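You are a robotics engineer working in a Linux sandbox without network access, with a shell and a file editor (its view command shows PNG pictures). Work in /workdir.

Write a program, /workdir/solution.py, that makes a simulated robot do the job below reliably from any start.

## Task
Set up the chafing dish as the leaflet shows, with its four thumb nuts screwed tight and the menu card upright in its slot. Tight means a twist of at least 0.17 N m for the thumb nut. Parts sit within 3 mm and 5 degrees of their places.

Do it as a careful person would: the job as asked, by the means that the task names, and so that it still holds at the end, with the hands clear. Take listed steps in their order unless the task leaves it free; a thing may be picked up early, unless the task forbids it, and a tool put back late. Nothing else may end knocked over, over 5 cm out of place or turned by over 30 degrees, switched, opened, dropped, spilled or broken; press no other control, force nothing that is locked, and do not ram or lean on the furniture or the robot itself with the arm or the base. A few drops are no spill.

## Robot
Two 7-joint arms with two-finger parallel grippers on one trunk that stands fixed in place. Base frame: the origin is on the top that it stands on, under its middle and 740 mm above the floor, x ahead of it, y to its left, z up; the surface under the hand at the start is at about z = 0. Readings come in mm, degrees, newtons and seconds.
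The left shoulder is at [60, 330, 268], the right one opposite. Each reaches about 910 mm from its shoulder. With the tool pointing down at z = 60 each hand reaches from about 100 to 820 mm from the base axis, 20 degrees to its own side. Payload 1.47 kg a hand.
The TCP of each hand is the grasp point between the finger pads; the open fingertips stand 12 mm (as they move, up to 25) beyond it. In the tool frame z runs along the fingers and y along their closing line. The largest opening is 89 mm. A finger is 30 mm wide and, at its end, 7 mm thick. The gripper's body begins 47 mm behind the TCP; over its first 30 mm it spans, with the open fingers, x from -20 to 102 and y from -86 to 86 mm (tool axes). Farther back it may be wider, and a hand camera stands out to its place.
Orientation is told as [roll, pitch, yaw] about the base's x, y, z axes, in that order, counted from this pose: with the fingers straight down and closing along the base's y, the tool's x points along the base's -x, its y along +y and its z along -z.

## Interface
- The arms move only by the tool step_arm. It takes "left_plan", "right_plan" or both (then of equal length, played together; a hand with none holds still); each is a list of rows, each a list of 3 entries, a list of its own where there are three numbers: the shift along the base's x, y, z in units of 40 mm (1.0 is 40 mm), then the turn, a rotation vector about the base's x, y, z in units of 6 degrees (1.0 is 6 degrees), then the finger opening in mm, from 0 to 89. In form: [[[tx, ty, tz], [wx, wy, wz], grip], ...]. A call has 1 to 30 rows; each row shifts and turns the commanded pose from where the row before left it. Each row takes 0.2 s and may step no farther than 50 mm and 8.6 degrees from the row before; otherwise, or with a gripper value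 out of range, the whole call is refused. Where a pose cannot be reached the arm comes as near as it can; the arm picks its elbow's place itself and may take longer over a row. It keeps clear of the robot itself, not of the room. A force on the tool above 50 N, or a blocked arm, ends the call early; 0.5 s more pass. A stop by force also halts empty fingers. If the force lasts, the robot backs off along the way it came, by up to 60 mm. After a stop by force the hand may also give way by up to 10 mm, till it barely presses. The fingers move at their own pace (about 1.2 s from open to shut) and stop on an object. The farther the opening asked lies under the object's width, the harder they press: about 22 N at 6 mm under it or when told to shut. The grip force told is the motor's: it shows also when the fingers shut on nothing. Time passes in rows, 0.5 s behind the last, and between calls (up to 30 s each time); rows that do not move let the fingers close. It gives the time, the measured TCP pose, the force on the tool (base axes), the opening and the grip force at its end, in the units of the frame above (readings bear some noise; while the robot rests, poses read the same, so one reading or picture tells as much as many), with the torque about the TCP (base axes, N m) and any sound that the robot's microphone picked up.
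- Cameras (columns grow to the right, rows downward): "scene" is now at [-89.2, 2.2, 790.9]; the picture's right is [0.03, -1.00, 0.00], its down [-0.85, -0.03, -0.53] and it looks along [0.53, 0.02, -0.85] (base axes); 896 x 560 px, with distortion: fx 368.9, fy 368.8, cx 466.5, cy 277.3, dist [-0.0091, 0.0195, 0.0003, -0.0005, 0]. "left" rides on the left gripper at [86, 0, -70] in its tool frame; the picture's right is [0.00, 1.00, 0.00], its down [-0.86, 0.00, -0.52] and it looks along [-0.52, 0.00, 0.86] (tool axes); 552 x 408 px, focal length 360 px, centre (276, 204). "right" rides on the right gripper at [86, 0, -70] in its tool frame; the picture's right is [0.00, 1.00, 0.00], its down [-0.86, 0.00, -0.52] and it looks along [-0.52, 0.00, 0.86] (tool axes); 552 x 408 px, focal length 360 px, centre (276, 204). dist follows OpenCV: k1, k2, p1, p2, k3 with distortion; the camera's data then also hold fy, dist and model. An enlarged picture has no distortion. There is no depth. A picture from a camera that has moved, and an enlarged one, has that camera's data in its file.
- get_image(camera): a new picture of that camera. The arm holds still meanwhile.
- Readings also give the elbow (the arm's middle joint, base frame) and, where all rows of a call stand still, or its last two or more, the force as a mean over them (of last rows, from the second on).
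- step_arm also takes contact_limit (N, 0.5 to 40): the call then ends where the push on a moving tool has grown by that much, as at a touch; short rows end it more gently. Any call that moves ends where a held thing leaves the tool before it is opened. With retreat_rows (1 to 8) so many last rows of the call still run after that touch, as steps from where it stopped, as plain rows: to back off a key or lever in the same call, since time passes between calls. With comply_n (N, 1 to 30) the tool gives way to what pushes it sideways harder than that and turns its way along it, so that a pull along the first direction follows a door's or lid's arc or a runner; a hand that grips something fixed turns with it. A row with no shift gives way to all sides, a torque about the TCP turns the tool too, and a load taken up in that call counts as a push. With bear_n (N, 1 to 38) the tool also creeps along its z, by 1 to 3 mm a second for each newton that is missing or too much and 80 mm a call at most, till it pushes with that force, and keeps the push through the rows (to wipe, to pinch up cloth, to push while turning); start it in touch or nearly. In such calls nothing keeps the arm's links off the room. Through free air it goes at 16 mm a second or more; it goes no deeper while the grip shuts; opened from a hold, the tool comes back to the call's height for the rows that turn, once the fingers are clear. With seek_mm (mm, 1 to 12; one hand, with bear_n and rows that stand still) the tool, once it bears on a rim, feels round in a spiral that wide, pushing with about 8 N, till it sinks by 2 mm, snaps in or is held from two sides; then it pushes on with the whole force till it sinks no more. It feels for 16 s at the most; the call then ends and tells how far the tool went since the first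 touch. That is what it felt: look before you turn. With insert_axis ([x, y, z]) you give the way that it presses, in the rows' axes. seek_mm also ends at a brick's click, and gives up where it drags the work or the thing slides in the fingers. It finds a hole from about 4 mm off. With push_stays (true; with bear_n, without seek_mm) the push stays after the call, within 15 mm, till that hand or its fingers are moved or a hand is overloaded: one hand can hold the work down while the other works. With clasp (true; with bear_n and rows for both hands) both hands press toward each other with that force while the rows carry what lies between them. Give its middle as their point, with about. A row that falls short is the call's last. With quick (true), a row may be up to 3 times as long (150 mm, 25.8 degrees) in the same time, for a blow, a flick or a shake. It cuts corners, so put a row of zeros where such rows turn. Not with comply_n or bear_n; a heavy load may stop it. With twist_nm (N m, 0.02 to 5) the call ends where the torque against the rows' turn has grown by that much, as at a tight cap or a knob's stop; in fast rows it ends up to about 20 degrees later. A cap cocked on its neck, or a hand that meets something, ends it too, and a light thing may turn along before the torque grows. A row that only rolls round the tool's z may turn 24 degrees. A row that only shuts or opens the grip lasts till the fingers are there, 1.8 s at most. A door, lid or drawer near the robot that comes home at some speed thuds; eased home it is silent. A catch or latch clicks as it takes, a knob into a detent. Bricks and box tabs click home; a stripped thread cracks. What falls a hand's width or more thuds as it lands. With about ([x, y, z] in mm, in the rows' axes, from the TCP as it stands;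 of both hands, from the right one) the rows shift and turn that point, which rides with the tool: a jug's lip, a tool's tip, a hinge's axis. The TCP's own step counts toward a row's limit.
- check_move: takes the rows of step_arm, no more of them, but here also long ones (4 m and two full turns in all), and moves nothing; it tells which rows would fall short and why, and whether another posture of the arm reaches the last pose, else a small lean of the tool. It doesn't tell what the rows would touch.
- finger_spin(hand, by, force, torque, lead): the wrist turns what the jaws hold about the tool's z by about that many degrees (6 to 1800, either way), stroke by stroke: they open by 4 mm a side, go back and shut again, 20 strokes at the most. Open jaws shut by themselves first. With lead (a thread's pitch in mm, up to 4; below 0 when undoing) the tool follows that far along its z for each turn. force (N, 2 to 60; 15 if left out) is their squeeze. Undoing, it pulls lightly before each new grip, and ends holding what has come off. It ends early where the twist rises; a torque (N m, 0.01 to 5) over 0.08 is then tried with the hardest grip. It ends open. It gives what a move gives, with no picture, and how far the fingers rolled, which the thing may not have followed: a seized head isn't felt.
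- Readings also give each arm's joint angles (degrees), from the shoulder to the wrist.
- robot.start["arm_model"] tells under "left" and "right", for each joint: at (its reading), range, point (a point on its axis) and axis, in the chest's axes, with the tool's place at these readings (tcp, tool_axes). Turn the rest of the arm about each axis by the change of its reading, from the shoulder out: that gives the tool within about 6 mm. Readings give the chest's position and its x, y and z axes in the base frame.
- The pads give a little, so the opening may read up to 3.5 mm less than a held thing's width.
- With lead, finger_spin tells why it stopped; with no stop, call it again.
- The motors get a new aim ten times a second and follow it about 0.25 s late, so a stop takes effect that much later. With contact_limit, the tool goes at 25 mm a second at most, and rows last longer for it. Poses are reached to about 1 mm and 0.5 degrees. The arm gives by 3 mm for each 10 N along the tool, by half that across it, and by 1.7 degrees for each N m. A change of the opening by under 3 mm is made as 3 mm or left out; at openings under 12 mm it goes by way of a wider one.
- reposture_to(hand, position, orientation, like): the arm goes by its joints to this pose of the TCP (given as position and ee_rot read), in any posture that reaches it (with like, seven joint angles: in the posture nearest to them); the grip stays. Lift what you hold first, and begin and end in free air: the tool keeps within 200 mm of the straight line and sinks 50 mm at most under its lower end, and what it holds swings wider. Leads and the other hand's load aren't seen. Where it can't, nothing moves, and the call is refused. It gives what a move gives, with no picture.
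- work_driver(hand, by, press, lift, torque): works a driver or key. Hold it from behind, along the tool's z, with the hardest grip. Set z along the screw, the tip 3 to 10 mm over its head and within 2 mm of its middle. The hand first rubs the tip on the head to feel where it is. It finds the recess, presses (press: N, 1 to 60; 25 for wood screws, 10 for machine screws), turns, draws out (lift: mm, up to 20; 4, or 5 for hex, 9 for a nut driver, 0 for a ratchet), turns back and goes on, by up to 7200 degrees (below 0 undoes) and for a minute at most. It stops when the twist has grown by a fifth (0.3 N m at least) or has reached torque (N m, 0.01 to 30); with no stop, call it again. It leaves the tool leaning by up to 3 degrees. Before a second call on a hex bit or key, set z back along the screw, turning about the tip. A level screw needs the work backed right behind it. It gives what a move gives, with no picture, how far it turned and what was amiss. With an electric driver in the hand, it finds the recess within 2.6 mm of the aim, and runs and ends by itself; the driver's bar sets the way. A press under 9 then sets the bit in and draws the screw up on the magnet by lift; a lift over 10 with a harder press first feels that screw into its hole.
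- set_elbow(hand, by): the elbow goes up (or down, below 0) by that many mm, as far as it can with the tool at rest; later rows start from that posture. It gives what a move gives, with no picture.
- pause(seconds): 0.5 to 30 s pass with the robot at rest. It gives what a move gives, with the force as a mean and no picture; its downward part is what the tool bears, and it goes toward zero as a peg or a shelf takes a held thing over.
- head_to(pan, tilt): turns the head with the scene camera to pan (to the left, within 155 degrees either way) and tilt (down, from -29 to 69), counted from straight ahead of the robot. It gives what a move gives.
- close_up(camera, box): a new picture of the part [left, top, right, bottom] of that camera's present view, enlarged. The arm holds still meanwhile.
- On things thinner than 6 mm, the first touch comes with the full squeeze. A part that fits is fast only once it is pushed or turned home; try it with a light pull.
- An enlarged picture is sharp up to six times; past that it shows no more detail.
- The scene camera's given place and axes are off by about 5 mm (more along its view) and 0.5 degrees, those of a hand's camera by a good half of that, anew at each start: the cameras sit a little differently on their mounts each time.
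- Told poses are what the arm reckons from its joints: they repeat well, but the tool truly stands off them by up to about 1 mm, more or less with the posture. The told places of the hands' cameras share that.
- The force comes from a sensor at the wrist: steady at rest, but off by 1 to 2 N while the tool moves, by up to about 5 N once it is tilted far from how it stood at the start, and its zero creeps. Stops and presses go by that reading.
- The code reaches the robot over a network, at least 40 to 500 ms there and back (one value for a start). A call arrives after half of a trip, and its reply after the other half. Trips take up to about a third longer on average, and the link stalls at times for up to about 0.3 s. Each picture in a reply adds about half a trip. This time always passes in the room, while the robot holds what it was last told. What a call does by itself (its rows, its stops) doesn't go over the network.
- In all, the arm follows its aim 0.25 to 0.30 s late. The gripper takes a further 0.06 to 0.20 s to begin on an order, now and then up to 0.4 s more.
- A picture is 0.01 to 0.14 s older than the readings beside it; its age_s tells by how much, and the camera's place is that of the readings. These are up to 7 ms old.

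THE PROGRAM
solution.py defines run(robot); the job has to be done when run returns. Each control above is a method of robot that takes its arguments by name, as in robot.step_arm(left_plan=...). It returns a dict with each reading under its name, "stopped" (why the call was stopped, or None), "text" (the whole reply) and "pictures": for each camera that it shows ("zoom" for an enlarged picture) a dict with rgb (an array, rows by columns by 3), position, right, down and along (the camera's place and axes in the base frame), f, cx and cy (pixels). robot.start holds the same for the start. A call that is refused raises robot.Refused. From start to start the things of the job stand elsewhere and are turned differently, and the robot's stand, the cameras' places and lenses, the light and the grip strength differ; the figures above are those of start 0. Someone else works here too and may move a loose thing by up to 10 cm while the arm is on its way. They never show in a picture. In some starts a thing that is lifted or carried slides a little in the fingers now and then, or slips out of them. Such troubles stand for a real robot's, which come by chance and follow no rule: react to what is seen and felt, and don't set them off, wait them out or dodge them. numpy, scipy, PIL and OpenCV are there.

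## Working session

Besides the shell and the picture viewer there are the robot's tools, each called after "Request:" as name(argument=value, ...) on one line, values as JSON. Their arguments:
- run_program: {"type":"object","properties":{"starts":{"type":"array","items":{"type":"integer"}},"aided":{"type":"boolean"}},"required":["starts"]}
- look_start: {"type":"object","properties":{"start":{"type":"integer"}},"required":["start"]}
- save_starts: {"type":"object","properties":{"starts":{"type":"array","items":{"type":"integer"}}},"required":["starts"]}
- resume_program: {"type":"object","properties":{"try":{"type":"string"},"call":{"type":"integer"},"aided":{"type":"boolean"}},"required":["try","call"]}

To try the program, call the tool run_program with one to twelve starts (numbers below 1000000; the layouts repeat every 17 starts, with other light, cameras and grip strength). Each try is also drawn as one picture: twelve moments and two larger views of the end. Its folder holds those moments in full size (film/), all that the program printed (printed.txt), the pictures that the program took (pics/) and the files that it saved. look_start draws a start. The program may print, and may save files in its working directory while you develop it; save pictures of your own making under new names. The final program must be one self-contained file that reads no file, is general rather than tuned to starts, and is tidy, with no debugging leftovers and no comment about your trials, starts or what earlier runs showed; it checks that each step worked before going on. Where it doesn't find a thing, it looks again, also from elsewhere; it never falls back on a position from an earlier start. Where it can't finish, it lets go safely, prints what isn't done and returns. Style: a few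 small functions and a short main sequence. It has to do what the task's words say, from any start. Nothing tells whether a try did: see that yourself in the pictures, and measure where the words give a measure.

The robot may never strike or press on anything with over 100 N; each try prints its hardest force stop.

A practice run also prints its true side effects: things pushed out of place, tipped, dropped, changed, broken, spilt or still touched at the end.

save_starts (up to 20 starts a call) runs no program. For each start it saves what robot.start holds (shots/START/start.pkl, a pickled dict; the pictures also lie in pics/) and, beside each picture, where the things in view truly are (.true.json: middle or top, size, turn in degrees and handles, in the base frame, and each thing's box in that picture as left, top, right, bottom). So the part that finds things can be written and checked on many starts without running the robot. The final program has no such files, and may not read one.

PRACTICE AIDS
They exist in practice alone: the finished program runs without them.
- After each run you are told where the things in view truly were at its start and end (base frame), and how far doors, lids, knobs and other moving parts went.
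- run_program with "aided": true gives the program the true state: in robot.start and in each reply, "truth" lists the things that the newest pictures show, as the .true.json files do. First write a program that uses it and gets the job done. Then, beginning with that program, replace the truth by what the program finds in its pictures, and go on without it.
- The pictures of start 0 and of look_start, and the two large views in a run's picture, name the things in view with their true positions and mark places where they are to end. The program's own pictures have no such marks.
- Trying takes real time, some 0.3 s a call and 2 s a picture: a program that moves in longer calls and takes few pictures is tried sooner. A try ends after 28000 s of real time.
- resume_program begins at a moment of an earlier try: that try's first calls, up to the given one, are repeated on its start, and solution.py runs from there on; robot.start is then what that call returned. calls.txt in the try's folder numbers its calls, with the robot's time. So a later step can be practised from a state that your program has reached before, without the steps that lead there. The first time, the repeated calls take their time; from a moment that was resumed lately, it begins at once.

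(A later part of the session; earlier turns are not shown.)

```bash
cd /workdir && cat src/f_finding.py
```

```text
# ---------------------------------------------------------------- finding things

WORK_AREA = (30, 1050, -600, 680)
SURE = {CAN: 0.5, NUT: 0.35, RACK: 0.4, LEG: 0.45, CARD: 0.45, EASEL: 0.55}


def missing(part):
    """Notes that the part has to be looked for, and gives the trouble to raise."""
    part.lost = True
    return Trouble(f"the {part.kind.name} is not where it should be")


def is_sure(kind, found, share=1.0):
    return found.quality > max(0.35, share * SURE.get(kind, 0.6)) and found.count >= 12


def around(point, reach):
    return point[0] - reach, point[0] + reach, point[1] - reach, point[1] + reach


def within(area, point):
    return area[0] < point[0] < area[1] and area[2] < point[1] < area[3]


def area_corners(area, z=0):
    return np.array(list(product(area[:2], area[2:], [z])), float)


def covers(part, point):
    corners, local = apply(inv(part.pose), part.corners), apply(inv(part.pose), point)
    return ((corners.min(0) < local) & (local < corners.max(0)))[:2].all()


def levelled(T, z=0):
    return pose(*T[:2, 3], z, heading(T[:3, 0]))


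def move_all(parts, move):
    for part in parts:
        part.pose = move @ part.pose


def detect(cell, group, picture, area, count=1, but=()):
    """Poses on the table, clear of known things, at which the picture shows such a group of parts; the surest first."""
    kind, solids, found = group[0].kind, cell.solids(but), []
    known = [part for part in cell.parts if part not in but]
    fits = [(fit([part.moved(T) for part in group], [picture], ROUGH, solids=solids, reach=10), T)
            for T in search(group, picture, area, 6 * count + 10)]
    for result, T in sorted(fits, key=lambda pair: -pair[0].quality):
        new = group[0].moved(levelled(result.move @ T))
        if is_sure(kind, result) and result.count > 0.1 * kind.size and picture.tint(new) > kind.tint and not any(
                covers(part, new.pose[:3, 3]) or covers(new, part.pose[:3, 3]) for part in known + found):
            found.append(new)
    return [part.pose for part in found]


def refit(cell, parts, pictures, spread=ON_TABLE, axes=None, reach=6):
    """Fits the parts as one body, and takes their new poses if the pictures bear them out."""
    solids = cell.solids(but=parts)
    best = fit(parts, pictures, spread, axes, solids, 2.5)
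    ring = [(pose(x, y), 4) for x, y, _ in circle(reach / 2.5, 0)[::6]] if reach > 6 else []
    for start, span in [(EYE, reach)] + ring:
        if best.quality < 0.75:
            found = fit([part.moved(start) for part in parts], pictures, spread, axes, solids, span)
            found.move = found.move @ start
            best = max(best, found, key=QUALITY)
    if not is_sure(parts[0].kind, best, 0.75):
        return None
    move_all(parts, best.move)
    return best


def lacking(cell, kinds=KIT):
    """Those of the kinds of which not all parts are known."""
    return [kind for kind in kinds if len(cell.of(kind)) < KIT.get(kind, 0)]


def survey(cell, picture, look, area):
    """Adds the parts of the kit that are not yet known; a nut only once a closer look bears it out."""
    for kind in lacking(cell):
        contents = IN_RACK * (kind is RACK)
        for T in detect(cell, [Part(kind, EYE)] + contents, picture, area, KIT[kind]):
            new = Part(kind, T)
            if kind in lacking(cell) and (kind is not NUT or refit(cell, [new], [look(new.corners)], reach=4)):
                cell.parts += [new] + [Part(part.kind, T @ part.pose, new) for part in contents]


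def overview(cell):
    cell.park()
    return cell.look(area_corners((120, 950, -520, 560)))


def complete(cell, kinds):
    """Sees that all parts of these kinds are known, looking from the head and then, if need be, from the hands."""
    if lacking(cell, kinds):
        survey(cell, overview(cell), cell.look, WORK_AREA)
    for arm in cell.arms:
        for y, x in product((100, 300, 500), (300, 500, 700)):
            point = np.array([x, -arm.side * y, 0])
            if lacking(cell, kinds) and (joints := arm.viewpoint(point, 450)) is not None:
                arm.travel(joints)
                survey(cell, arm.look(), arm.look, around(point, 200))
        arm.park()
    for kind in lacking(cell, kinds):
        raise Trouble(f"a {kind.name} can't be found")


def hand_views(cell, point, span):
    """Pictures of the point from up to three sides, by the hands' cameras."""
    pictures, sides = [], [0, 120, 240]
    for arm in sorted(cell.arms, key=lambda arm: norm(arm.tool[:2, 3] - point[:2])):
        for first in sides * (len(pictures) < 2):
            joints = arm.viewpoint(point, span, range(first, first + 90, 30))
            if joints is not None:
                arm.travel(joints)
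                pictures.append(arm.look())
        arm.park()
    return pictures


def relocate(cell, root, pictures):
    """Looks for a part, and all that is on it, that may have been moved along the table; tells whether it was found."""
    group = cell.group(root)
    upright = [part.moved(inv(root.pose)) for part in group]
    for picture in pictures:
        for T in detect(cell, upright, picture, around(root.pose[:3, 3], 130), but=group):
            move_all(group, nearest_like(root.kind, T, root.pose) @ inv(root.pose))
            root.lost = False
            return True
    return False


def could_lie(cell, part, known):
    """Whether the part would rest on something at its pose, and not be inside one of the known things."""
    room = Room(FURNITURE[:1] + cell.solids(but=[known]))
    return (room.clearance(np.array([frame[:3, 3] for frame, _ in part.solids] + [part.middle])) > 0
            and room.clearance(points_in(part.solids)) < 8
            and all(norm(other.middle - part.middle) > 10 for other in cell.of(part.kind) if other is not known))


def make_out(cell, part, point):
    """How a part that the head sees near the point lies, and how surely; None if it is not there."""
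    kind, solids, found = part.kind, cell.solids(but=[part]), []
    head = cell.look(point + oblong(1.6 * kind.span + 60, 1.6 * kind.span + 60, 0))
    pictures = hand_views(cell, point, 210 + 0.6 * kind.span)
    for T in search_anyhow(kind, [head] + pictures, point) if pictures else ():
        result = fit([Part(kind, T)], pictures, ANY_WAY, solids=solids, reach=4 + kind.span / 40)
        seen = Part(kind, result.move @ T)
        if is_sure(kind, result, 0.95) and could_lie(cell, seen, part) and pictures[0].tint(seen) > kind.tint:
            found.append((result.quality + 0.08 * (lean(seen.pose) < 6), seen.pose))
    return max(found, key=itemgetter(0), default=None)


def changed_places(cell, part, picture):
    """The points, nearest to the part's last place first, at which the head sees something new of about its size."""
    patches = cv2.morphologyEx(differences(cell.before, picture).astype("u1"), cv2.MORPH_CLOSE, np.ones((13, 13)))
    points, eye = [], picture.pose[:3, 3]
    for left, top, width, height, area in cv2.connectedComponentsWithStats(patches)[2][1:]:
        line = picture.sightline(np.array([left + width / 2, top + height / 2]), np.arange(10, 180, 5))
        shown = ~blocked(line, eye, picture.fingers + cell.solids(but=[part]))
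        large = area > 30 and np.hypot(width, height) > 0.25 * part.kind.span * picture.scale(line[0])
        if large and shown.any() and within(WORK_AREA, line[shown][0]):
            points.append(line[shown][0])
    return sorted(points, key=lambda point: norm(point[:2] - part.middle[:2]))


def at_rest(kind, T):
    """A seen pose made exact: level if it stands on the table, with its x down if it is slim and has toppled."""
    if lean(T) < 4 and abs(T[2, 3]) < 4:
        return levelled(T)
    if lean(T) > 30 and kind.topples > 90:
        return pose(*T[:3, 3], heading(T[:3, 2]), lean(T))
    return T


def find(cell, part, picture):
    """Finds a part that has fallen or been moved, with the help of the head's picture; tells whether it was found."""
    found = []
    if part.kind.holds:
        flat = detect(cell, [Part(part.kind, EYE)], picture, WORK_AREA, but=[part]) if part.kind.size > 100 else []
        points = [Part(part.kind, T).middle for T in flat[:1]] + changed_places(cell, part, picture)[:4]
        for point in points + [part.middle] if part.lost and not part.base else [part.middle] + points:
            found += filter(None, [make_out(cell, part, point)])
            if any(quality > 0.6 for quality, _ in found):
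                break
    if found:
        carried = [other for other in cell.parts if other is part or other.base is part]
        move_all(carried, at_rest(part.kind, max(found, key=itemgetter(0))[1]) @ inv(part.pose))
        part.base, part.lost = None, False
        return True
    point = np.r_[part.pose[:2, 3], 0]
    return not part.base and (relocate(cell, part, [cell.look(area_corners(around(point, 130 + part.kind.size / 3)))])
                              or relocate(cell, part, hand_views(cell, point, 380)))


def looks_moved(cell, part, picture, changed):
    """Whether the picture has changed where the part was in plain view, and a closer look doesn't show it there."""
    pixels = picture.edges([part], cell.solids(but=[part]))[1]
    plain = len(pixels) > (0.7 * len(picture.edges([part])[1]) if part.base else 12)
    pixels = pixels[picture.inside(pixels)].astype(int)
    if not plain or len(pixels) < 12 or changed[pixels[:, 1], pixels[:, 0]].mean() < 0.25:
        return False
    if part.base:
        return not is_sure(part.kind, fit([part], [cell.look(part.corners)], NEAR, solids=cell.solids(but=[part])), 0.75)
    return not refit(cell, cell.group(part), [cell.look(part.corners)], reach=12)


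def review(cell):
    """Sees from the head whether things still are where they were, and finds those that aren't."""
    picture, mishap = overview(cell), any(part.lost for part in cell.parts)
    changed = differences(cell.before, picture)
    for part in sorted(cell.parts, key=lambda part: (part.kind is not EASEL, not part.lost, bool(part.base), -part.kind.size)):
        if part.lost or (mishap or part.root is not cell.tray) and looks_moved(cell, part, picture, changed):
            if not find(cell, part, picture) and part.lost:
                if part.kind is not NUT:
                    raise Trouble(f"the {part.kind.name} can't be found")
                cell.parts.remove(part)
    cell.before = picture


def calibrate(arm):
    """Finds how the hand's camera truly sits, from views of the tray from all sides; tells whether that went well."""
    cell, tray, pictures = arm.cell, arm.cell.tray, []
    cell.park(but=arm)
    for first, x, span in ((0, 0, 330), (90, 90, 200), (180, 0, 330), (270, -90, 200)):
        joints = arm.viewpoint(apply(tray.pose, [x, -11, 12]), span, range(first, first + 90, 30))
        if joints is not None:
            arm.travel(joints)
            pictures.append(arm.look())
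            if not refit(cell, [tray], pictures[-1:], ROUGH, reach=15):
                return False
            tray.pose = levelled(tray.pose)
    found = fit([tray], pictures, [5, 5, 0.1, 0.02, 0.02, 2], None, cell.solids([tray]), 8, [3, 3, 3, 0.4, 0.4, 0.4])
    if found.quality > 0.65:
        arm.mount, tray.pose = found.mount, levelled(found.move @ tray.pose)
    return arm.mount is not EYE


def calibrate_head(cell):
    """Finds how the head's camera truly sits, from the tray as the hands have seen it; tells whether that went well."""
    picture, tray = overview(cell), cell.tray
    for T in detect(cell, [Part(TRAY, EYE)], picture, around(tray.middle, 80), but=cell.parts)[:1]:
        seen, true = apply(inv(picture.pose), [T[:3, 3], tray.pose[:3, 3]])
        picture.pose = picture.pose @ from_twist(np.r_[0, 0, 0, np.degrees(np.cross(seen, true) / (seen @ true))])
        found = fit([tray], [picture], FIXED, reach=6, mount_spread=[5, 5, 7, 0.5, 0.5, 0.5])
        if found.quality > 0.6:
            cell.mount, cell.before = found.mount, picture
    return cell.mount is not EYE


def get_ready(cell):
    """Finds all the parts and calibrates the cameras on the tray."""
    for arm in cell.arms:
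        arm.slide(shifted(arm.tool, z=430 - arm.tool[2, 3]), pace=35)
    cell.call("head_to", pan=0, tilt=52)
    cell.head = cell.call("get_image", camera="scene")["pictures"]["scene"]
    complete(cell, [TRAY])
    for _ in range(4):
        if all(arm.mount is not EYE or calibrate(arm) for arm in cell.arms) and calibrate_head(cell):
            break
        find(cell, cell.tray, overview(cell))
    else:
        raise Trouble("the cameras can't be calibrated on the burner tray")
    cell.parts = [part for part in cell.parts if part.root.kind is RACK or part.kind in (TRAY, EASEL)]
    for root in cell.of(RACK) + cell.of(EASEL):
        refit(cell, cell.group(root), [cell.before], reach=12)
    complete(cell, [kind for kind in KIT if kind not in (EASEL, NUT)])
    cell.spots = [part.moved(EYE) for part in cell.parts if part.kind.holds and not part.base]
```

```bash
cd /workdir && cat src/g_handling.py
```

```text
# ---------------------------------------------------------------- taking and setting down

RISE = 100
LOOSE_FITS = (PAN, DISH, LID)                       # their seats don't centre them
PRESS = {"insert_axis": [0, 0, -1]}
ASIDE = ((0, 0), (0, 0), (1.2, 0.5), (-1.2, -0.5), (-0.5, 1.2), (0.5, -1.2))


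@dataclass
class Seat:
    """Where a part belongs on its base, and how deep it goes in."""
    kind: Kind
    base: Part
    local: np.ndarray
    depth: float
    slack: float                                    # a touch higher than this over the seat is on its rim

    @property
    def pose(self):
        return self.base.pose @ self.local

    @property
    def rise(self):
        return self.depth + 60


@dataclass
class Plan:
    cost: float
    arm: Arm
    part: Part
    hold: Hold
    joints: np.ndarray


def blindness(T):
    """A cost for tool poses in which the hand's camera looks too far off the plumb line to see what is under it."""
    return max(0, 130 - lean(T @ CAMERA)) * 0.6


def swing(part, goal):
    """A cost for turning a large part on its way to `goal`."""
    return norm(turn_between(part.pose, goal)) * part.kind.size / 1000


def plan_move(cell, parts, goal, rise, holds=None, turning=True):
    """The easiest way to take one of these parts that also serves to set it down at `goal`; None if there is none."""
    kind, best, known = parts[0].kind, None, {}
    rooms = {(arm, held): arm.room(but=parts * held) for arm in cell.arms for held in (False, True)}

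    def access(arm, T, gap, height, held):
        key = arm, gap, (T.round(2) + 0.0).tobytes()
        if key not in known:
            known[key] = arm.access(T, gap, height, rooms[arm, held])
        return known[key]

    for hold, arm, part in product(sorted(holds or kind.holds, key=attrgetter("cost")), cell.arms, parts):
        if best and hold.cost >= best.cost:
            break
        take = access(arm, part.pose @ hold.grasp, hold.width + 14, RISE, False)
        for end in [goal @ pose(yaw=yaw) for yaw in turns_of(kind) if take and (turning or not yaw)]:
            put = access(arm, end @ hold.grasp, hold.width + 9, rise, True)
            if put:
                cost = hold.cost + take.cost + put.cost + abs(take.joints - put.joints).max() / 40 + swing(part, end)
                cost += sum(blindness(T @ hold.grasp) for T in (part.pose, end))
                if not best or cost < best.cost:
                    best = Plan(cost, arm, part, hold, take.joints)
    return best


def glide(arm, T, **options):
    stopped = arm.slide(T, **options)
    if stopped:
        raise Trouble(f"the {arm.name} hand was stopped: {stopped}")


def settle(arm, goal, slack):
    """Takes the load to pose `goal`, within `slack` if it can; the last small steps are halved, as they overshoot."""
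    glide(arm, goal @ inv(arm.carried), contact_limit=8)
    for _ in range(4):
        miss, turn = goal[:3, 3] - arm.load.pose[:3, 3], turn_between(arm.load.pose, goal)
        turn *= abs(turn) > 110 * slack / max(arm.load.kind.size, 80)
        if norm(miss[:2]) < slack and not turn.any():
            break
        middle = pose(*arm.load.pose[:3, 3])
        glide(arm, middle @ from_twist(0.55 * np.r_[miss[:2], 0, turn]) @ inv(middle) @ arm.tool)


def finger_axes(arm):
    """Upright axes at the pads, with y along the closing line."""
    line = arm.tool[:3, 1]
    ahead = np.cross(line, [0, 0, 1]) / norm(line[:2])
    return from_axes(ahead, line, np.cross(ahead, line), apply(arm.tool, [0, 0, 12]))


def check_load(arm):
    """Sees whether the part still lies in the fingers as it did, and if not, how it lies now."""
    part, axes = arm.load, finger_axes(arm)
    pictures = [arm.look(part.corners), arm.cell.look(part.corners)]
    solids, small = arm.cell.solids(but=[part]), part.kind.size < 100
    best = fit([part], pictures, np.full(6, 0.1), solids=solids, reach=2)
    best.quality += 0.1 * small
    slips = product((0, 10, 20, 30, 40), [0], (0, -12, 12)) if small else product([0], (0, -6, 6), (0, -7, 7, -16, 16))
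    for sunk, roll, pitch in slips:
        slip = axes @ pose(0, 0, -sunk, 0, pitch, roll) @ inv(axes)
        found = fit([part.moved(slip)], pictures, [1.5, 0.3, 5, 3, 6, 2], axes, solids, 8)
        found.move = found.move @ slip
        best = max(best, found, key=QUALITY)
        if best.quality > 0.72:
            break
    if not is_sure(part.kind, best, 0.9):
        raise Trouble(f"it can't be seen how the {part.kind.name} lies in the fingers")
    part.pose = best.move @ part.pose
    arm.carried = inv(arm.tool) @ part.pose


def approach(plan):
    """Brings the open fingers down round the part, following it by eye."""
    arm, part, hold = plan.arm, plan.part, plan.hold
    tips = apply(part.pose @ hold.grasp, oblong(30, 0, fingertip(hold.width)))
    height = min(part.corners[:, 2].max() - tips[:, 2].min() + 10, RISE - 20)
    arm.travel(plan.joints)
    arm.stay(gap=max(hold.width + 30, 70))
    for _ in range(4):
        if not refit(arm.cell, [part], [arm.look(part.corners)], reach=12):
            break
        target = backed(part.pose @ hold.grasp, height)
        if distance(arm.tool, target) < 3:
            return glide(arm, part.pose @ hold.grasp, contact_limit=6)
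        glide(arm, target, gap=hold.width + 14, contact_limit=10 if lean(part.pose) > 1 else None)
    raise missing(part)


def lift(arm):
    """Lifts the load straight up till it is free of what is round it."""
    (middle, half), room = arm.load.kind.box, arm.room()
    if arm.load.kind is LEG and 5 < lean(arm.load.pose) < 40:
        glide(arm, shifted(arm.tool, *20 * arm.load.pose[:3, 2]), pace=8, contact_limit=15)
    points = points_in([(arm.load.pose @ pose(*middle), half)])
    height = next((z for z in range(35, 150, 15) if room.clearance(points + [0, 0, z]) > 12), 150)
    glide(arm, shifted(arm.tool, z=height), pace=12, contact_limit=30)


def pick(plan):
    arm, part = plan.arm, plan.part
    plan.hold.cost += 12
    approach(plan)
    arm.stay(gap=0)
    arm.width = plan.hold.width
    spread = [2, 2, 0.01, 0.5, 0.05, 2] if lean(part.pose) < 1 else [2, 2, 1, 3, 1, 3]
    if not (refit(arm.cell, [part], [arm.look(part.corners)], spread, finger_axes(arm), 4) and arm.grips):
        raise missing(part)
    plan.hold.cost -= 12
    arm.load, arm.carried, part.base = part, inv(arm.tool) @ part.pose, None
    lift(arm)


def reared(arm, T):
    """The posture that holds the load at pose T with its free end up, which eases the grip; None if there is none."""
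    room, grip = arm.room(), pose(*(T @ inv(arm.carried))[:3, 3])
    axis = np.cross(T[:3, 3] - grip[:3, 3], [0, 0, 1])
    for angle in (65, 50, 35):
        turn = grip @ from_twist(np.r_[0, 0, 0, angle * axis / norm(axis)]) @ inv(grip)
        way = arm.access(shifted(turn @ T @ inv(arm.carried), z=25), arm.width, 0, room)
        if way:
            return way.joints


def way_over(arm, goal, rise):
    """The handiest of the load's like turns for coming down to `goal`, and the posture for it; None if there is none."""
    room, ways = arm.room(), []
    for turn in turns_of(arm.load.kind):
        end = goal @ pose(yaw=turn)
        way = arm.access(end @ inv(arm.carried), arm.width + 5, rise, room)
        if way:
            ways.append((way.cost + abs(way.joints - arm.joints).max() / 40 + swing(arm.load, end), turn, way.joints))
    return min(ways, key=itemgetter(0))[1:] if ways else None


def carry(arm, goal, rise):
    """Takes the load to `rise` over `goal`; tells by which turn it will sit there."""
    way = way_over(arm, goal, rise)
    if not way:
        raise Trouble(f"the {arm.load.kind.name} can't be set down as it is held")
    turn, joints = way
    if arm.load.kind is FRAME and norm((arm.load.pose - goal)[:2, 3]) > 100:
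        level = goal[2, 3] + rise
        for via in [reared(arm, levelled(T, level)) for T in (arm.load.pose, goal @ pose(yaw=turn))]:
            if via is not None:
                arm.travel(via)
    arm.travel(joints)
    return turn


def sight(arm, picture):
    """Corrects the place of the stand by how the picture shows it."""
    cell, stand = arm.cell, arm.cell.group(arm.cell.tray)
    if arm.load:
        picture.fingers += [(frame, half + 4) for frame, half in arm.load.solids]
    if refit(cell, stand, [picture], STILL, reach=2.5) or refit(cell, stand, [picture], NEAR):
        cell.tray.lost = False
    elif picture.inside(picture.edges(stand, cell.solids(but=stand))[1]).sum() > 40:
        raise missing(cell.tray)


def hover(arm, seat, aside):
    """Brings the load, by eye, to just over its seat."""
    turn = carry(arm, seat.pose, seat.rise)
    for height, slack in ((18, 2), (5, 0.4)):
        sight(arm, arm.look())
        check_load(arm)
        settle(arm, shifted(seat.pose @ pose(yaw=turn), *aside, seat.depth + height), slack)


def lower(arm, level, limit=6):
    """Lowers the load till it touches; tells how far over `level` it then is."""
    arm.slide(shifted(arm.tool, z=level - 6 - arm.load.pose[2, 3]), pace=3, contact_limit=limit)
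    return arm.load.pose[2, 3] - level


def insert(arm, seat):
    """Lowers the load into its seat, feeling for the way in if it lands on the rim."""
    level = seat.pose[2, 3]
    if lower(arm, level) > seat.slack and lower(arm, level) > seat.slack:
        arm.stay(10, bear_n=8, seek_mm=3, **PRESS)
        if lower(arm, level) > seat.slack:
            raise Trouble(f"the {seat.kind.name} doesn't go in")
    elif seat.kind in LOOSE_FITS and norm((arm.load.pose - seat.pose)[:2, 3]) > 0.6:
        settle(arm, shifted(nearest_like(seat.kind, seat.pose, arm.load.pose), z=3), 0.4)
        lower(arm, level)


def withdraw(arm):
    """Opens the fingers and draws them back."""
    arm.load = None
    arm.stay(gap=max(arm.opening, arm.read("finger_gap") + 9))
    glide(arm, backed(arm.tool, 25), pace=8)
    glide(arm, shifted(arm.tool, z=RISE - 25), gap=max(arm.opening, 50))


def still_holds(arm):
    """After a mishap: lets the fingers shut, and tells whether the load is still between them."""
    part, arm.load = arm.load, None
    arm.stay(6)
    if arm.read("finger_gap") > 2:
        arm.load, arm.width = part, float(arm.read("finger_gap"))
    else:
        part.pose, part.lost = levelled(part.pose), True
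    return arm.load is not None


def deliver(arm, seat, enter=insert):
    """Brings the load into its seat, trying afresh if it slides or lands on the rim."""
    cell = arm.cell
    for aside in ASIDE:
        if not way_over(arm, seat.pose, seat.rise):
            break
        try:
            hover(arm, seat, aside)
            return enter(arm, seat)
        except Trouble as trouble:
            if not still_holds(arm):
                raise
            print(f"Trying again: {trouble}")
        glide(arm, shifted(arm.tool, z=max(10, seat.pose[2, 3] + seat.rise - arm.load.pose[2, 3])), pace=8)
        if cell.tray.lost:
            relocate(cell, cell.tray, [arm.look(), cell.look(area_corners(around(cell.tray.middle, 240)))])
    raise Trouble(f"the {seat.kind.name} can't be brought into its seat")


def free_spots(cell, part, turn=EYE):
    """Poses, nearest first, at which the part has room on the table where something as large has stood."""
    room = Room(FURNITURE[1:] + cell.solids(but=[part]))
    turned = Part(part.kind, turn @ pose(*-part.kind.box[0]))
    for spot in sorted(cell.spots, key=lambda spot: norm(spot.middle - part.middle)):
        placed = turned.moved(shifted(spot.pose, z=-turned.corners[:, 2].min()))
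        if spot.kind.size >= part.kind.size and room.clearance(points_in(placed.solids)) > 10:
            yield placed.pose


def set_down(arm, goals):
    """Puts the load on the table at the first of the poses that the arm can reach, or else on what is under it."""
    part, goal = arm.load, next((T for T in goals if way_over(arm, T, 60)), None)
    if goal is not None:
        carry(arm, goal, 60)
    lower(arm, -30)
    withdraw(arm)
    part.lost = True


def clear_hands(cell):
    """Frees the hands of what they hold and takes them away from things."""
    for arm in cell.arms:
        if arm.load and still_holds(arm):
            set_down(arm, free_spots(cell, arm.load))
        if arm.room().clearance(*placed_balls(arm.side, arm.joints, hand_balls(arm.opening))) < 20:
            withdraw(arm)
        arm.park()


def bother(cell, part, seat):
    """The cost of the easiest way to bring the part to its seat."""
    plan = plan_move(cell, [part], seat.pose, seat.rise)
    return plan.cost if plan else 999


def drag(plan, goal):
    """Slides a part along the table to `goal`."""
    arm, part = plan.arm, plan.part
    approach(plan)
    arm.stay(gap=0)
    part.lost, grasp = True, inv(part.pose) @ arm.tool
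    arm.slide(goal @ grasp, pace=4, contact_limit=25)
    part.pose = levelled(arm.tool @ inv(grasp))
    withdraw(arm)
    part.lost = not refit(arm.cell, [part], [arm.look()], reach=12)


def on_table(cell, part):
    """Whether the part is within the ground between the robot and where things first stood."""
    ground = np.vstack([spot.corners for spot in cell.spots + [cell.tray]] + [oblong(200, 800, 0, 100)])
    ground = cv2.convexHull(ground[:, :2].astype("f"))
    return all(cv2.pointPolygonTest(ground, corner, True) > -25 for corner in part.corners[:, :2].tolist())


def ease(cell, part, shifts, cost):
    """Slides a part by that one of the shifts which lessens cost() most; tells whether any was worth it."""
    start, others, ways = part.pose, cell.solids(but=[part]), []
    worth = cost() - 12
    for x, y in shifts if worth > 25 else ():
        moved = [part.moved(pose(k * x, k * y)) for k in (0.5, 1)]
        if all(gap_between(one.solids, others) > 4 and on_table(cell, one) for one in moved):
            part.pose = goal = moved[-1].pose
            price, part.pose = cost() + np.hypot(x, y) / 20, start
            ways += [(price, goal)] * int(price < worth)
    plans = ((price, plan_move(cell, [part], goal, RISE, part.kind.drags, False), goal) for price, goal in ways)
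    best = min(((price + plan.cost / 2, plan, goal) for price, plan, goal in plans if plan), key=itemgetter(0), default=None)
    if best:
        drag(*best[1:])
    return best is not None


def relay(cell, part, seat):
    """Takes a part that lies awkwardly to a pose on the table that is better for it; tells whether there was one."""
    rooms = [(arm, arm.room()) for arm in cell.arms]
    holds = [hold for hold in part.kind.holds
             if any(arm.access(part.pose @ hold.grasp, hold.width + 14, RISE, room) for arm, room in rooms)]
    turns = [EYE] + [pose(yaw=yaw, pitch=90) for yaw in range(0, 360, 45) if part.kind.topples > 90]
    for goal in [T for turn in turns for T in list(free_spots(cell, part, turn))[:3]] if holds else ():
        plan = plan_move(cell, [part], goal, 60, holds)
        if plan and plan_move(cell, [Part(part.kind, goal)], seat.pose, seat.rise):
            pick(plan)
            set_down(plan.arm, [goal])
            return True
    return False
```

```bash
cd /workdir && cat src/h_steps.py src/i_job.py; cat dev.py; cat ev.sh ll.sh mo.py sub.py
```

```text
# ---------------------------------------------------------------- the steps

TIGHT = 0.27
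SLOT = pose(0, -102, 12)
SHIFTS = [point[:2] for far in (30, 50, 70) for point in circle(far, 0)[::3]]


def loose_parts(cell, kind):
    return [part for part in cell.of(kind) if part.root is not cell.tray]


def fetch(cell, seat):
    """Takes up a part for the seat, one that has fallen on other things first; tells which arm has it."""
    complete(cell, [seat.kind])
    for _ in range(3):
        loose = loose_parts(cell, seat.kind)
        astray = [part for part in loose if not part.base and (part.pose[2, 3] > 1 or lean(part.pose) > 1)]
        for parts in filter(None, [[part] for part in astray] + [[part for part in loose if part not in astray]]):
            plan = plan_move(cell, parts, seat.pose, seat.rise)
            if plan:
                pick(plan)
                return plan.arm
            if relay(cell, parts[0], seat):
                review(cell)
                break
        else:
            break
    raise Trouble(f"no {seat.kind.name} can be brought to its place")


def lies_in(part, seat, slack, tilt=4):
    """Whether the part lies in the seat, within this many mm and degrees."""
    goal = nearest_like(part.kind, seat.pose, part.pose)
    miss = (goal - part.pose)[:3, 3]
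    return (norm(miss[:2]) < slack and abs(miss[2]) < max(slack, 3)
            and norm(turn_between(goal, part.pose)) < tilt + 7.5 * (not part.kind.period))


def play(kind):
    """How far from its seat a part may seem to be: those that the seat doesn't centre are held to less."""
    return 2.3 if kind in (DISH, LID) else 4.5


def note_seated(part, seat):
    """Notes the part as seated; one that fits loosely is taken to be halfway to where it was seen."""
    goal = nearest_like(part.kind, seat.pose, part.pose)
    part.pose = levelled((goal + part.pose) / 2, goal[2, 3]) if part.kind in LOOSE_FITS else goal
    part.base, part.lost = seat.base, False


def inspect(arm, seat, part):
    """Sees that the part sits in its seat, and notes it as seated."""
    pictures = [arm.look(), arm.cell.look(part.corners)]
    sight(arm, pictures[0])
    note_seated(part, seat)
    if not (refit(arm.cell, [part], pictures, [2, 2, 0.5, 0.3, 0.3, 2]) and lies_in(part, seat, play(part.kind))):
        raise missing(part)
    note_seated(part, seat)


def put_part(cell, seat):
    for part in loose_parts(cell, seat.kind):
        if lies_in(part, seat, play(part.kind)):
            return note_seated(part, seat)
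        if part.kind.drags and part.pose[2, 3] < 1 and ease(cell, part, SHIFTS, lambda: bother(cell, part, seat)):
            review(cell)
    arm = fetch(cell, seat)
    part = arm.load
    deliver(arm, seat)
    part.lost = True
    withdraw(arm)
    inspect(arm, seat, part)


def spin_tight(arm, seat):
    """Spins the nut between the fingers down its stud till it is tight."""
    upright = from_above(0, 0, 5, 0, 24.5)[4].grasp
    for _ in range(6):
        reply = arm.order("finger_spin", hand=arm.name, by=1080, force=15, torque=TIGHT, lead=1)
        arm.opening = float(arm.read("finger_gap"))
        if "torque asked" in (reply["stopped"] or ""):
            return
        level = max(arm.tool[2, 3], (seat.pose @ upright)[2, 3])
        glide(arm, pose(*seat.pose[:2, 3], level, heading(-arm.tool[:3, 0])) @ DOWN)
    raise Trouble("the thumb nut doesn't get tight")


def put_nut(cell, seat):
    start = Seat(NUT, seat.base, seat.local @ pose(z=5), 4, 2.5)
    nut, arm = next((nut for nut in loose_parts(cell, NUT) if lies_in(nut, start, 8, 10)), None), None
    if not nut:
        arm = fetch(cell, start)
        nut = arm.load
        deliver(arm, start)
        arm.load, nut.lost = None, True
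        if lean(arm.tool @ DOWN) > 3:
            withdraw(arm)
            arm.park()
            arm = None
    if not arm:
        nut.pose = levelled(start.pose, np.clip(nut.pose[2, 3], seat.pose[2, 3], start.pose[2, 3]))
        plan = plan_move(cell, [nut], nut.pose, RISE, [hold for hold in NUT.holds if lean(hold.grasp @ DOWN) < 1], False)
        if not plan:
            raise Trouble("the thumb nut can't be reached from straight above")
        approach(plan)
        arm = plan.arm
    spin_tight(arm, seat)
    withdraw(arm)
    inspect(arm, seat, nut)


def beside_slot(cell, y, z, gap):
    """Brings a hand to the slot's side of the stand, the fingers' narrow sides at y and their tips at z on the tray."""
    ways = []
    for arm, tilt in product(cell.arms, (0, 8, -8)):
        local = pose(0, y, z, 90, tilt) @ DOWN @ pose(x=15.5, z=-fingertip(gap))
        way = arm.access(cell.tray.pose @ local, gap, 60, arm.room())
        if way:
            ways.append((way.cost + abs(tilt) + 10 * arm.parked, arm, local, way.joints))
    if not ways:
        raise Trouble("the slot's side of the stand can't be reached")
    _, arm, local, joints = min(ways, key=itemgetter(0))
    cell.park(but=arm)
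    arm.travel(joints)
    arm.stay(gap=gap)
    sight(arm, arm.look())
    glide(arm, cell.tray.pose @ local, contact_limit=4)
    return arm


def along_tray(arm, y):
    return shifted(arm.tool, *y * arm.cell.tray.pose[:3, 1])


def leaning_seat(cell):
    """The cost and the seat of wedging the card in its slot, leaning out for the hand to clear the frame."""
    ways = []
    for angle in (15, 17, 19):
        sunk = (4.8 - 4 * np.cos(np.radians(angle))) / np.sin(np.radians(angle))
        local = SLOT @ pose(y=-2.4, z=12, roll=angle) @ pose(y=2, z=-sunk)
        seat = Seat(CARD, cell.tray, shifted(local, y=0.7), sunk, 1)
        ways.append((bother(cell, cell.of(CARD)[0], seat) + angle, seat))
    return min(ways, key=itemgetter(0))


def set_tray(cell):
    """Draws the empty tray nearer by its rings if its slot would be hard to reach with the frame on."""
    def cost():
        cell.parts.append(Part(FRAME, cell.tray.pose @ pose(z=112)))
        price = leaning_seat(cell)[0]
        cell.parts.pop()
        return price

    ease(cell, cell.tray, [38 * cell.tray.pose[:2, 1]], cost)


def wedge(arm, seat):
    """Lowers the leaning card into the slot's mouth."""
    if lower(arm, seat.pose[2, 3], 3) > seat.slack:
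        arm.slide(along_tray(arm, -2), pace=0.5, bear_n=3, **PRESS)


def put_card(cell, seat):
    """Leans the card into the slot's mouth, as the frame leaves the hand no room over it, then pushes it upright."""
    card = cell.of(CARD)[0]
    if not lies_in(card, seat, 15, 30):
        leaning = leaning_seat(cell)[1]
        arm = fetch(cell, leaning)
        deliver(arm, leaning, wedge)
        card.lost = True
        withdraw(arm)
    arm = beside_slot(cell, -126, 60, 20)
    arm.slide(along_tray(arm, 21), pace=1.5, contact_limit=3)
    glide(arm, along_tray(arm, -5))
    card.pose = seat.pose
    glide(arm, shifted(arm.tool, z=25))
    glide(arm, along_tray(arm, 18))
    arm.slide(shifted(arm.tool, z=-22), pace=2, contact_limit=4)
    withdraw(arm)
    inspect(arm, seat, card)


# ---------------------------------------------------------------- the job

def steps(cell):
    """The seats of each of the leaflet's steps, in its order."""
    tray, frame, pan = cell.tray, cell.of(FRAME)[0], cell.of(PAN)[0]
    yield [Seat(CAN, tray, pose(x, 0, 12), 12, 6) for x in (-55, 55)]
    yield [Seat(LEG, tray, pose(x, y, 12), 22, 5) for x, y in SOCKETS]
    yield [Seat(FRAME, tray, pose(z=112), 21, 7)]
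    yield [Seat(NUT, frame, pose(x, y, 12), 9, 7.5) for x, y in SOCKETS]
    yield [Seat(PAN, frame, pose(z=-31), 43, 12)]
    yield [Seat(DISH, pan, pose(x, 0, 4), 66, 11) for x in (-53, 53)]
    yield [Seat(LID, pan, inv(pan.pose) @ dish.pose @ pose(z=56.5), 8, 3.5) for dish in cell.of(DISH)]
    yield [Seat(CARD, tray, SLOT, 12, 2)]


def open_seats(cell):
    """The seats that are not yet filled, in the leaflet's order and the farthest first."""
    for seats in steps(cell):
        for seat in sorted(seats, key=lambda seat: -norm(seat.pose[:2, 3])):
            if not any(part.base is seat.base and distance(part.pose, seat.pose) < 10 for part in cell.of(seat.kind)):
                yield seat


def fill(cell, seat):
    """Fills a seat, starting afresh after each mishap."""
    for _ in range(7):
        try:
            clear_hands(cell)
            review(cell)
            return {NUT: put_nut, CARD: put_card}.get(seat.kind, put_part)(cell, seat)
        except Trouble as trouble:
            print(f"Trying again: {trouble}")
    raise Trouble(f"the {seat.kind.name} doesn't get into its place")


def run(robot):
    cell = Cell(robot)
    try:
        get_ready(cell)
        with suppress(Trouble):
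            set_tray(cell)
        while seat := next(open_seats(cell), None):
            fill(cell, seat)
    except Trouble as trouble:
        print(f"Giving up: {trouble}")
        left = [seat.kind for seat in open_seats(cell)] if cell.spots else [CAN, LEG, FRAME, NUT, PAN, DISH, LID, CARD]
        print("Not in place:", ", ".join(kind.name for kind in left))
    with suppress(Trouble):
        clear_hands(cell)
"""dev harness: logging proxy, overlays, state pickles"""
import sys,time,pickle,os,traceback,importlib
import numpy as np, cv2
import prog as P
np.set_printoptions(precision=2,suppress=True,linewidth=200)
LOG=None; N=[0]; TRUTH={}
def log(*a):
    global LOG
    if LOG is None: LOG=open('log.txt','w')
    print(*a,file=LOG,flush=True)
def fmt(T):
    e=P.Rotation.from_matrix(T[:3,:3]).as_euler('xyz',degrees=True)
    return '(%.1f %.1f %.1f|%.1f %.1f %.1f)'%(*T[:3,3],*e)
class Proxy:
    def __init__(s,robot): s.r=robot; s.start=robot.start; s.Refused=robot.Refused; s.t0=time.time(); s.keep(robot.start)
    def keep(s,r):
        for t in r.get('truth') or []:
            if isinstance(t,dict): TRUTH.setdefault('last',[]).append(t)
    def __getattr__(s,name):
        def f(**k):
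            N[0]+=1; d={}
            for a,v in k.items():
                if a.endswith('_plan'):
                    v2=np.array([r[0]+r[1] for r in v]).sum(0)*[40,40,40,6,6,6]; d[a[0]]=f'{len(v)}x{v2.round(1)} g{v[-1][2]:.0f}'
                elif a in('like','orientation','position','box'): d[a[:3]]=np.round(v).astype(int).tolist()
                else: d[a]=v
            head=f'#{N[0]} {name} '+' '.join(f'{a}={v}' for a,v in d.items())
            try: r=getattr(s.r,name)(**k)
            except s.r.Refused as e: log(head,'REFUSED',e); raise
            h=k.get('hand') or ('left' if 'left_plan' in k else 'right' if 'right_plan' in k else None)
            TRUTH['last']=[]; s.keep(r)
            if h:
                extra=[l for l in r['text'].split('\n') if not any(l.startswith(p) for p in('time','left_','right_','chest','head pan','truth'))]
                if 'leant' in r['text']: log('== LEANT',r['text'].split('leant')[1].split('\n')[0])
                log(head,f"\n     t{r.get('time')}/{time.time()-s.t0:.0f}",r.get(h+'_position'),r.get(h+'_ee_rot'),'F',r.get(h+'_force'),'M',r.get(h+'_wrist_torque'),'gap',r.get(h+'_finger_gap'),r.get(h+'_finger_force'),*extra)
            else: log(head)
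            return r
        return f
def draw(im,pic,parts,col,solids=()):
    for u,v in pic.edges(parts,solids)[1]:
        if abs(u)<5000 and abs(v)<5000: cv2.circle(im,(int((u-.5)*16),int((v-.5)*16)),14,col,-1,cv2.LINE_AA,4)
_init=P.Picture.__init__
def init(s,data,*a,**k):
    _init(s,data,*a,**k); s.im=data['rgb'][:,:,::-1].copy(); s.n=N[0]; s.args=({k:v for k,v in data.items()},a); s.truth=TRUTH.get('last') or []
P.Picture.__init__=init
_refit=P.refit; SAVE=[True]
_fit=P.fit; LAST=[None]
def fit(*a,**k):
    LAST[0]=_fit(*a,**k); LAST.append(LAST[0]); return LAST[0]
P.fit=fit
def near(part,truth):
    c=P.apply(P.inv(part.pose),part.corners); c=P.apply(part.pose,(c.min(0)+c.max(0))/2)
    t=[a for a in truth if a.get('name','').endswith(part.kind.name)]
    if not t: return ''
    a=min(t,key=lambda a:P.norm(c-a['centre'])); per=part.kind.period or 1
    return f"err{(c-a['centre']).round(1)} yaw{(P.heading(part.pose[:3,0])-a['yaw']+per/2)%per-per/2:.1f} tilt{a['tilt']}"
def refit(cell,parts,pictures,*a,**k):
    before=[p.moved(P.EYE) for p in parts]; t=time.time()
    if SAVE[0]:
        os.makedirs('o',exist_ok=True)
        if SAVE[0]=='all': pickle.dump(dict(parts=pack(before),others=pack([p for p in cell.parts if p not in parts]),pics=[p.args for p in pictures],a=a,k=k),open(f'o/{N[0]:04d}_{parts[0].kind.name.split()[-1]}.pkl','wb'))
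    del LAST[1:]; r=_refit(cell,parts,pictures,*a,**k); f=max(LAST[1:],key=P.QUALITY)
    after=[p.moved(f.move) for p in before]
    log('   fit',parts[0].kind.name,len(parts),'OK' if r else 'FAIL',f'q{f.quality:.2f} n{f.count}',fmt(after[0].pose),'d',after[0].pose[:3,3]-before[0].pose[:3,3],P.turn_between(P.EYE,f.move),near(after[0],pictures[-1].truth),f'{time.time()-t:.1f}s',*(['mount',fmt(f.mount)] if 'mount_spread' in k else []))
    if SAVE[0]:
        for pic in pictures:
            draw(pic.im,pic,after,(0,0,255) if r else (255,0,255),cell.solids(but=parts)); cv2.imwrite(f'o/{pic.n:04d}.jpg',pic.im)
    return r
P.refit=refit
KINDS={k.name:k for k in vars(P).values() if isinstance(k,P.Kind)}
def pack(parts): return [dict(vars(p),kind=p.kind.name,base=parts.index(p.base) if p.base in parts else None) for p in parts]
def unpack(ps):
    out=[P.Part(KINDS[p['kind']],p['pose']) for p in ps]
    for q,p in zip(out,ps):
        vars(q).update({k:v for k,v in p.items() if k not in('kind','base','seated')})
        if p.get('base') is not None: q.base=out[p['base']]
    return out
def save(cell,name):
    os.makedirs('s',exist_ok=True)
    d=dict(parts=pack(cell.parts),mount=cell.mount,head=cell.head,state={k:v for k,v in cell.state.items() if k not in('pictures','truth')},n=N[0],
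      arms=[(a.mount,a.opening,cell.parts.index(a.load) if a.load else None,a.carried,a.width) for a in cell.arms],extra={k:v for k,v in vars(cell).items() if k not in('robot','state','parts','arms','mount','head')})
    pickle.dump(d,open(f's/{name}.pkl','wb')); log('== SAVED',name,'at call',N[0])
class Fake:
    Refused=Exception
def load(robot,path):
    d=pickle.load(open(path if path[0]=='/' else '/workdir/runs/'+path,'rb'))
    if robot is None: robot=Fake(); robot.start=d['state']
    cell=P.Cell.__new__(P.Cell); cell.robot=robot; cell.state={**d['state'],**robot.start}; cell.parts=unpack(d['parts']); cell.mount,cell.head=d['mount'],d['head']
    vars(cell).update(d.get('extra',{}))
    cell.arms=[P.Arm(cell,n) for n in P.SIDES]; N[0]=d['n']
    for a,(m,o,l,c,*w) in zip(cell.arms,d['arms']): a.width=(w or [0])[0]; a.mount,a.opening,a.load,a.carried=m,o,None if l is None else cell.parts[l],c
    return cell
def guard(fn):
    def run(robot):
        try: fn(Proxy(robot))
        except Exception as e:
            log(traceback.format_exc()); print('EXC',repr(e))
    return run
def resume(robot):
    """loads the saved state whose time is that of robot.start"""
    import glob
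    k=os.getcwd().split('_start')[-1].split('_')[0]
    best=None
    for f in sorted(glob.glob(f'/workdir/runs/*_start{k}/s/*.pkl'),reverse=True):
        st=pickle.load(open(f,'rb'))['state']
        e=sum(abs(np.array(st[h+'_joint angles'])-robot.start[h+'_joint angles']).sum() for h in P.SIDES)+abs(st['time']-robot.start['time'])*.2
        if best is None or e<best[0]: best=e,f
    log('resume',best); return load(robot,best[1])

_plan=P.plan_move
def plan_move(cell,parts,goal,*a,**k):
    t=time.time(); plan=_plan(cell,parts,goal,*a,**k)
    if plan: log('== PLAN',plan.part.kind.name,plan.arm.name,round(plan.cost),fmt(plan.hold.grasp@P.DOWN),plan.joints.round(),round(time.time()-t,1))
    else: log('== NO PLAN',parts[0].kind.name,fmt(goal),round(time.time()-t,1))
    return plan
P.plan_move=plan_move
_detect=P.detect
def detect(cell,group,picture,area,*a,**k):
    t=time.time(); r=_detect(cell,group,picture,area,*a,**k)
    log('   detect',group[0].kind.name,np.round(area),[fmt(T) for T in r[:4]],f'{time.time()-t:.1f}s')
    if SAVE[0]:
        os.makedirs('o',exist_ok=True)
        for T in r: draw(picture.im,picture,[p.moved(T) for p in group],(0,255,0))
        cv2.imwrite(f'o/{picture.n:04d}.jpg',picture.im)
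        if SAVE[0]=='all': pickle.dump(dict(parts=pack(group),others=pack(cell.parts),pics=[picture.args],a=(area,*a),k=k),open(f'o/{picture.n:04d}_detect.pkl','wb'))
    return r
P.detect=detect

def _print(*a): log('== PRINT',*a)
SKIP=[]; DROP={}; RNG=[None]
def short(kind): return kind.name.split()[-1]
def job(cell,until=None):
    RNG[0]=np.random.default_rng(int(abs(sum(cell.state['left_joint angles']))*1000+time.time())%99999); skipped=[]; last=None
    while True:
        seat=next((s for s in P.open_seats(cell) if short(s.kind) not in SKIP and not any(k is s.kind and P.distance(T,s.pose)<9 for k,T in skipped)),None)
        if not seat or seat.kind is until: break
        if seat.kind is not last: P.clear_hands(cell); save(cell,short(seat.kind)); last=seat.kind
        try: P.fill(cell,seat); log('== DONE',seat.kind.name,'call',N[0],'t',cell.state['time'])
        except P.Trouble as e:
            log('== FAILED',e); print('FAILED',e); save(cell,'failed')
            if not DROP or short(seat.kind) not in('can','nut','lid','card'): break
            P.clear_hands(cell); skipped.append((seat.kind,seat.pose))
            bad=[p for p in cell.of(seat.kind) if p.lost] or P.loose_parts(cell,seat.kind)[:1]
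            for p in bad:
                p.lost=False; p.kind=P.Kind('junk',p.kind.size,0,p.kind.edges,p.kind.solids,p.kind.hulls); KINDS['junk']=p.kind
    P.clear_hands(cell)
def full(until=None):
    @guard
    def run(robot):
        P.print=_print; SAVE[0]='all'; cell=P.Cell(robot); P.get_ready(cell); save(cell,"ready"); P.set_tray(cell); job(cell,until)
    return run
def resumed(until=None):
    @guard
    def run(robot):
        P.print=_print; SAVE[0]='all'; job(resume(robot),until)
    return run

_carry=P.carry; DROPPED=[]
def carry(arm,goal,rise):
    """lets go of the load somewhere on its way, to practise recovery"""
    part=arm.load
    if part not in DROPPED and P.distance(part.pose,goal)>120:
        DROPPED.append(part)
        if RNG[0].random()<DROP.get(short(part.kind),0):
            path=[arm.joints]+arm.route(P.way_over(arm,goal,rise)[1])
            dense=np.vstack([np.linspace(a,b,int(abs(a-b)[:6].max()/1.5)+2) for a,b in zip(path,path[1:])]); i=RNG[0].integers(len(dense))
            if i>2: arm.travel(dense[i])
            d=(P.link_frames(arm.side,dense[min(i+5,len(dense)-1)])[7]-arm.tool)[:3,3]/4/40
            arm.cell.call('step_arm',**{arm.name+'_plan':[[d.tolist(),[0,0,0],min(89,arm.width+14)]]*4})
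            arm.cell.call('step_arm',**{arm.name+'_plan':[[[0,0,0],[0,0,0],0]]}); part.pose=arm.tool@arm.carried
            log('== INJECT',part.kind.name,fmt(part.pose)); raise P.Trouble('injected drop')
    return _carry(arm,goal,rise)
P.carry=carry
def truths(kind,pics):
    return sorted({(tuple(a['centre']),a['yaw'],a['tilt']) for p in pics for a in p.truth if a.get('name','').endswith(kind.name)})
_any=P.search_anyhow; PICS=[None]
def search_anyhow(kind,pictures,point,*a):
    PICS[0]=pictures; return _any(kind,pictures,point,*a)
P.search_anyhow=search_anyhow
_make=P.make_out
def make_out(cell,part,point):
    t=time.time(); r=_make(cell,part,point); pics=PICS[0]; seen=r and P.Part(part.kind,r[1])
    log('== MAKE',part.kind.name,point.round(),len(pics)-1,*([f'q{r[0]:.2f}',seen.middle.round(1),f'lean{P.lean(r[1]):.0f}'] if r else ['NONE']),'truth',min(truths(part.kind,pics),key=lambda a:P.norm(a[0]-(seen.middle if r else point)),default=None),f'{time.time()-t:.0f}s')
    pickle.dump(dict(parts=pack([part]),others=pack([p for p in cell.parts if p is not part]),pics=[p.args for p in pics],a=(point,),truth=truths(part.kind,pics)),open(f'o/{pics[0].n:04d}_make.pkl','wb'))
    for pic in pics:
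        if r: draw(pic.im,pic,[seen],(0,0,255),cell.solids(but=[part]))
        cv2.imwrite(f'o/{pic.n:04d}.jpg',pic.im)
    return r
P.make_out=make_out
_places=P.changed_places
def changed_places(cell,part,picture):
    r=_places(cell,part,picture); log('== PLACES',part.kind.name,'lost' if part.lost else 'doubted',part.middle.round(),[p.round().astype(int).tolist() for p in r],'truth',[t for t in truths(part.kind,[picture]) if not any(P.norm(p.middle-t[0])<9 for p in cell.of(part.kind) if p is not part)])
    im=picture.im.copy(); im[P.differences(cell.before,picture),2]=255; os.makedirs('o',exist_ok=True); cv2.imwrite(f'o/{picture.n:04d}.jpg',im)
    pickle.dump(dict(parts=pack([part]),others=pack([p for p in cell.parts if p is not part]),pics=[cell.before.args,picture.args]),open(f'o/{picture.n:04d}_diff.pkl','wb'))
    return r
P.changed_places=changed_places

_check=P.check_load
def check_load(arm):
    before=arm.load.moved(P.EYE); pics=[]; look=arm.look; head=arm.cell.look
    def spy(*a): pics.append(look(*a)); return pics[-1]
    def spy2(*a): pics.append(head(*a)); return pics[-1]
    arm.look=spy; arm.cell.look=spy2; ok=False
    try: _check(arm); ok=True
    finally:
        del arm.look, arm.cell.look
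        if len(pics)>1:
            part=arm.load; solids=arm.cell.solids(but=[part]); fs=[_fit([part],[pic],np.full(6,.01),solids=solids,reach=1) for pic in pics]
            log('   load',part.kind.name,'OK' if ok else 'FAIL',*[f'q{f.quality:.2f} n{f.count}' for f in fs],fmt(part.pose),'d',(part.pose[:3,3]-before.pose[:3,3]).round(1),P.turn_between(before.pose,part.pose).round(1),near(part,pics[0].truth+pics[1].truth),f'vs{P.lean(part.pose):.0f}')
            for pic in pics: draw(pic.im,pic,[part],(0,0,255) if ok else (255,0,255),solids); cv2.imwrite(f'o/{pic.n:04d}.jpg',pic.im)
            pickle.dump(dict(parts=pack([before]),others=pack([p for p in arm.cell.parts if p is not part]),pics=[pic.args for pic in pics],a=([1.5,.3,5,2,6,2],),k=dict(axes=P.finger_axes(arm),reach=8),truth=truths(part.kind,pics)),open(f'o/{pics[0].n:04d}_load.pkl','wb'))
P.check_load=check_load
# ev.sh GLOB [pattern]: the events of runs
for d in /workdir/runs/$1; do echo "-- $(basename $d)"; awk '/^#/{n=substr($1,2)} /^==/{sub(/^== /,""); print n, $0} /^Traceback/{t=1} t{print}' $d/log.txt | grep -Ev "${X:-SAVED}" | grep -E "${2:-.}" | sed -e 's/Trying again: //' -e 's/  */ /g' -e 's/\.0\b//g' -e 's/, / /g'| cut -c1-${W:-200}; done
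# ll.sh RUN FROM TO : compact log of calls FROM..TO
awk -v a=$2 -v b=$3 '/^#/{n=substr($1,2)+0} n>=a&&n<=b' /workdir/runs/$1/log.txt | sed -e 's/ *\(left\|right\) joints allow[^]]*\]//' -e 's/; the commanded pose is now the measured one//' -e 's/stopped in row \([0-9]*\) ([a-z]* hand):/STOP\1/' -e 's/the force on the tool changed by as much as was asked/touch/' -e 's/step_arm //' -e 's/reposture_to hand=/rep /' -e 's/pos=.*lik=//' -e 's/close_up camera=/pic /' -e 's/ box=.*//' -e 's/, / /g' -e 's/ M \[[^]]*\]//' -e 's/\/[0-9]* \[/ [/' -e 's/ [0-9.]*s$//' -e 's/  */ /g' | awk '/^#/{if(l)print l; l=$0; next} /^ t[0-9]/{l=l" ->"$0; next} {if(l)print l; l=""; print}END{if(l)print l}' | cut -c1-${W:-260}
"""mo.py RUN n1 n2 ... : montage of overlay pictures -> v/a.png"""
import sys,cv2,numpy as np,os
run=sys.argv[1]; ims=[]
for a in sys.argv[2:]:
    if '_' in a: run=a; continue
    im=cv2.imread(f'/workdir/runs/{run}/o/{int(a):04d}.jpg'); h=int(os.environ.get('H',408))
    im=cv2.resize(im,(im.shape[1]*h//im.shape[0],h),interpolation=cv2.INTER_AREA); cv2.putText(im,a,(4,16),0,.6,(0,255,255),2); ims.append(im)
n=int(os.environ.get('N',2)); rows=[np.hstack(ims[i:i+n]) for i in range(0,len(ims),n)]; w=max(r.shape[1] for r in rows)
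cv2.imwrite('/workdir/v/a.png',np.vstack([np.pad(r,((0,0),(0,w-r.shape[1]),(0,0))) for r in rows]))
def sub(f,a,b):
    f=f if '.' in f else __import__('glob').glob(f'/workdir/src/{f}_*.py')[0]
    s=open(f).read(); assert s.count(a)==1,(f,a,s.count(a)); open(f,'w').write(s.replace(a,b))
def between(f,a,b,new):
    """replace from the start of a up to the start of b"""
    f=f if '.' in f else __import__('glob').glob(f'/workdir/src/{f}_*.py')[0]
    s=open(f).read(); assert s.count(a)==1,(f,a,s.count(a)); i=s.index(a); j=s.index(b,i+1) if b else len(s); open(f,'w').write(s[:i]+new+s[j:])
```

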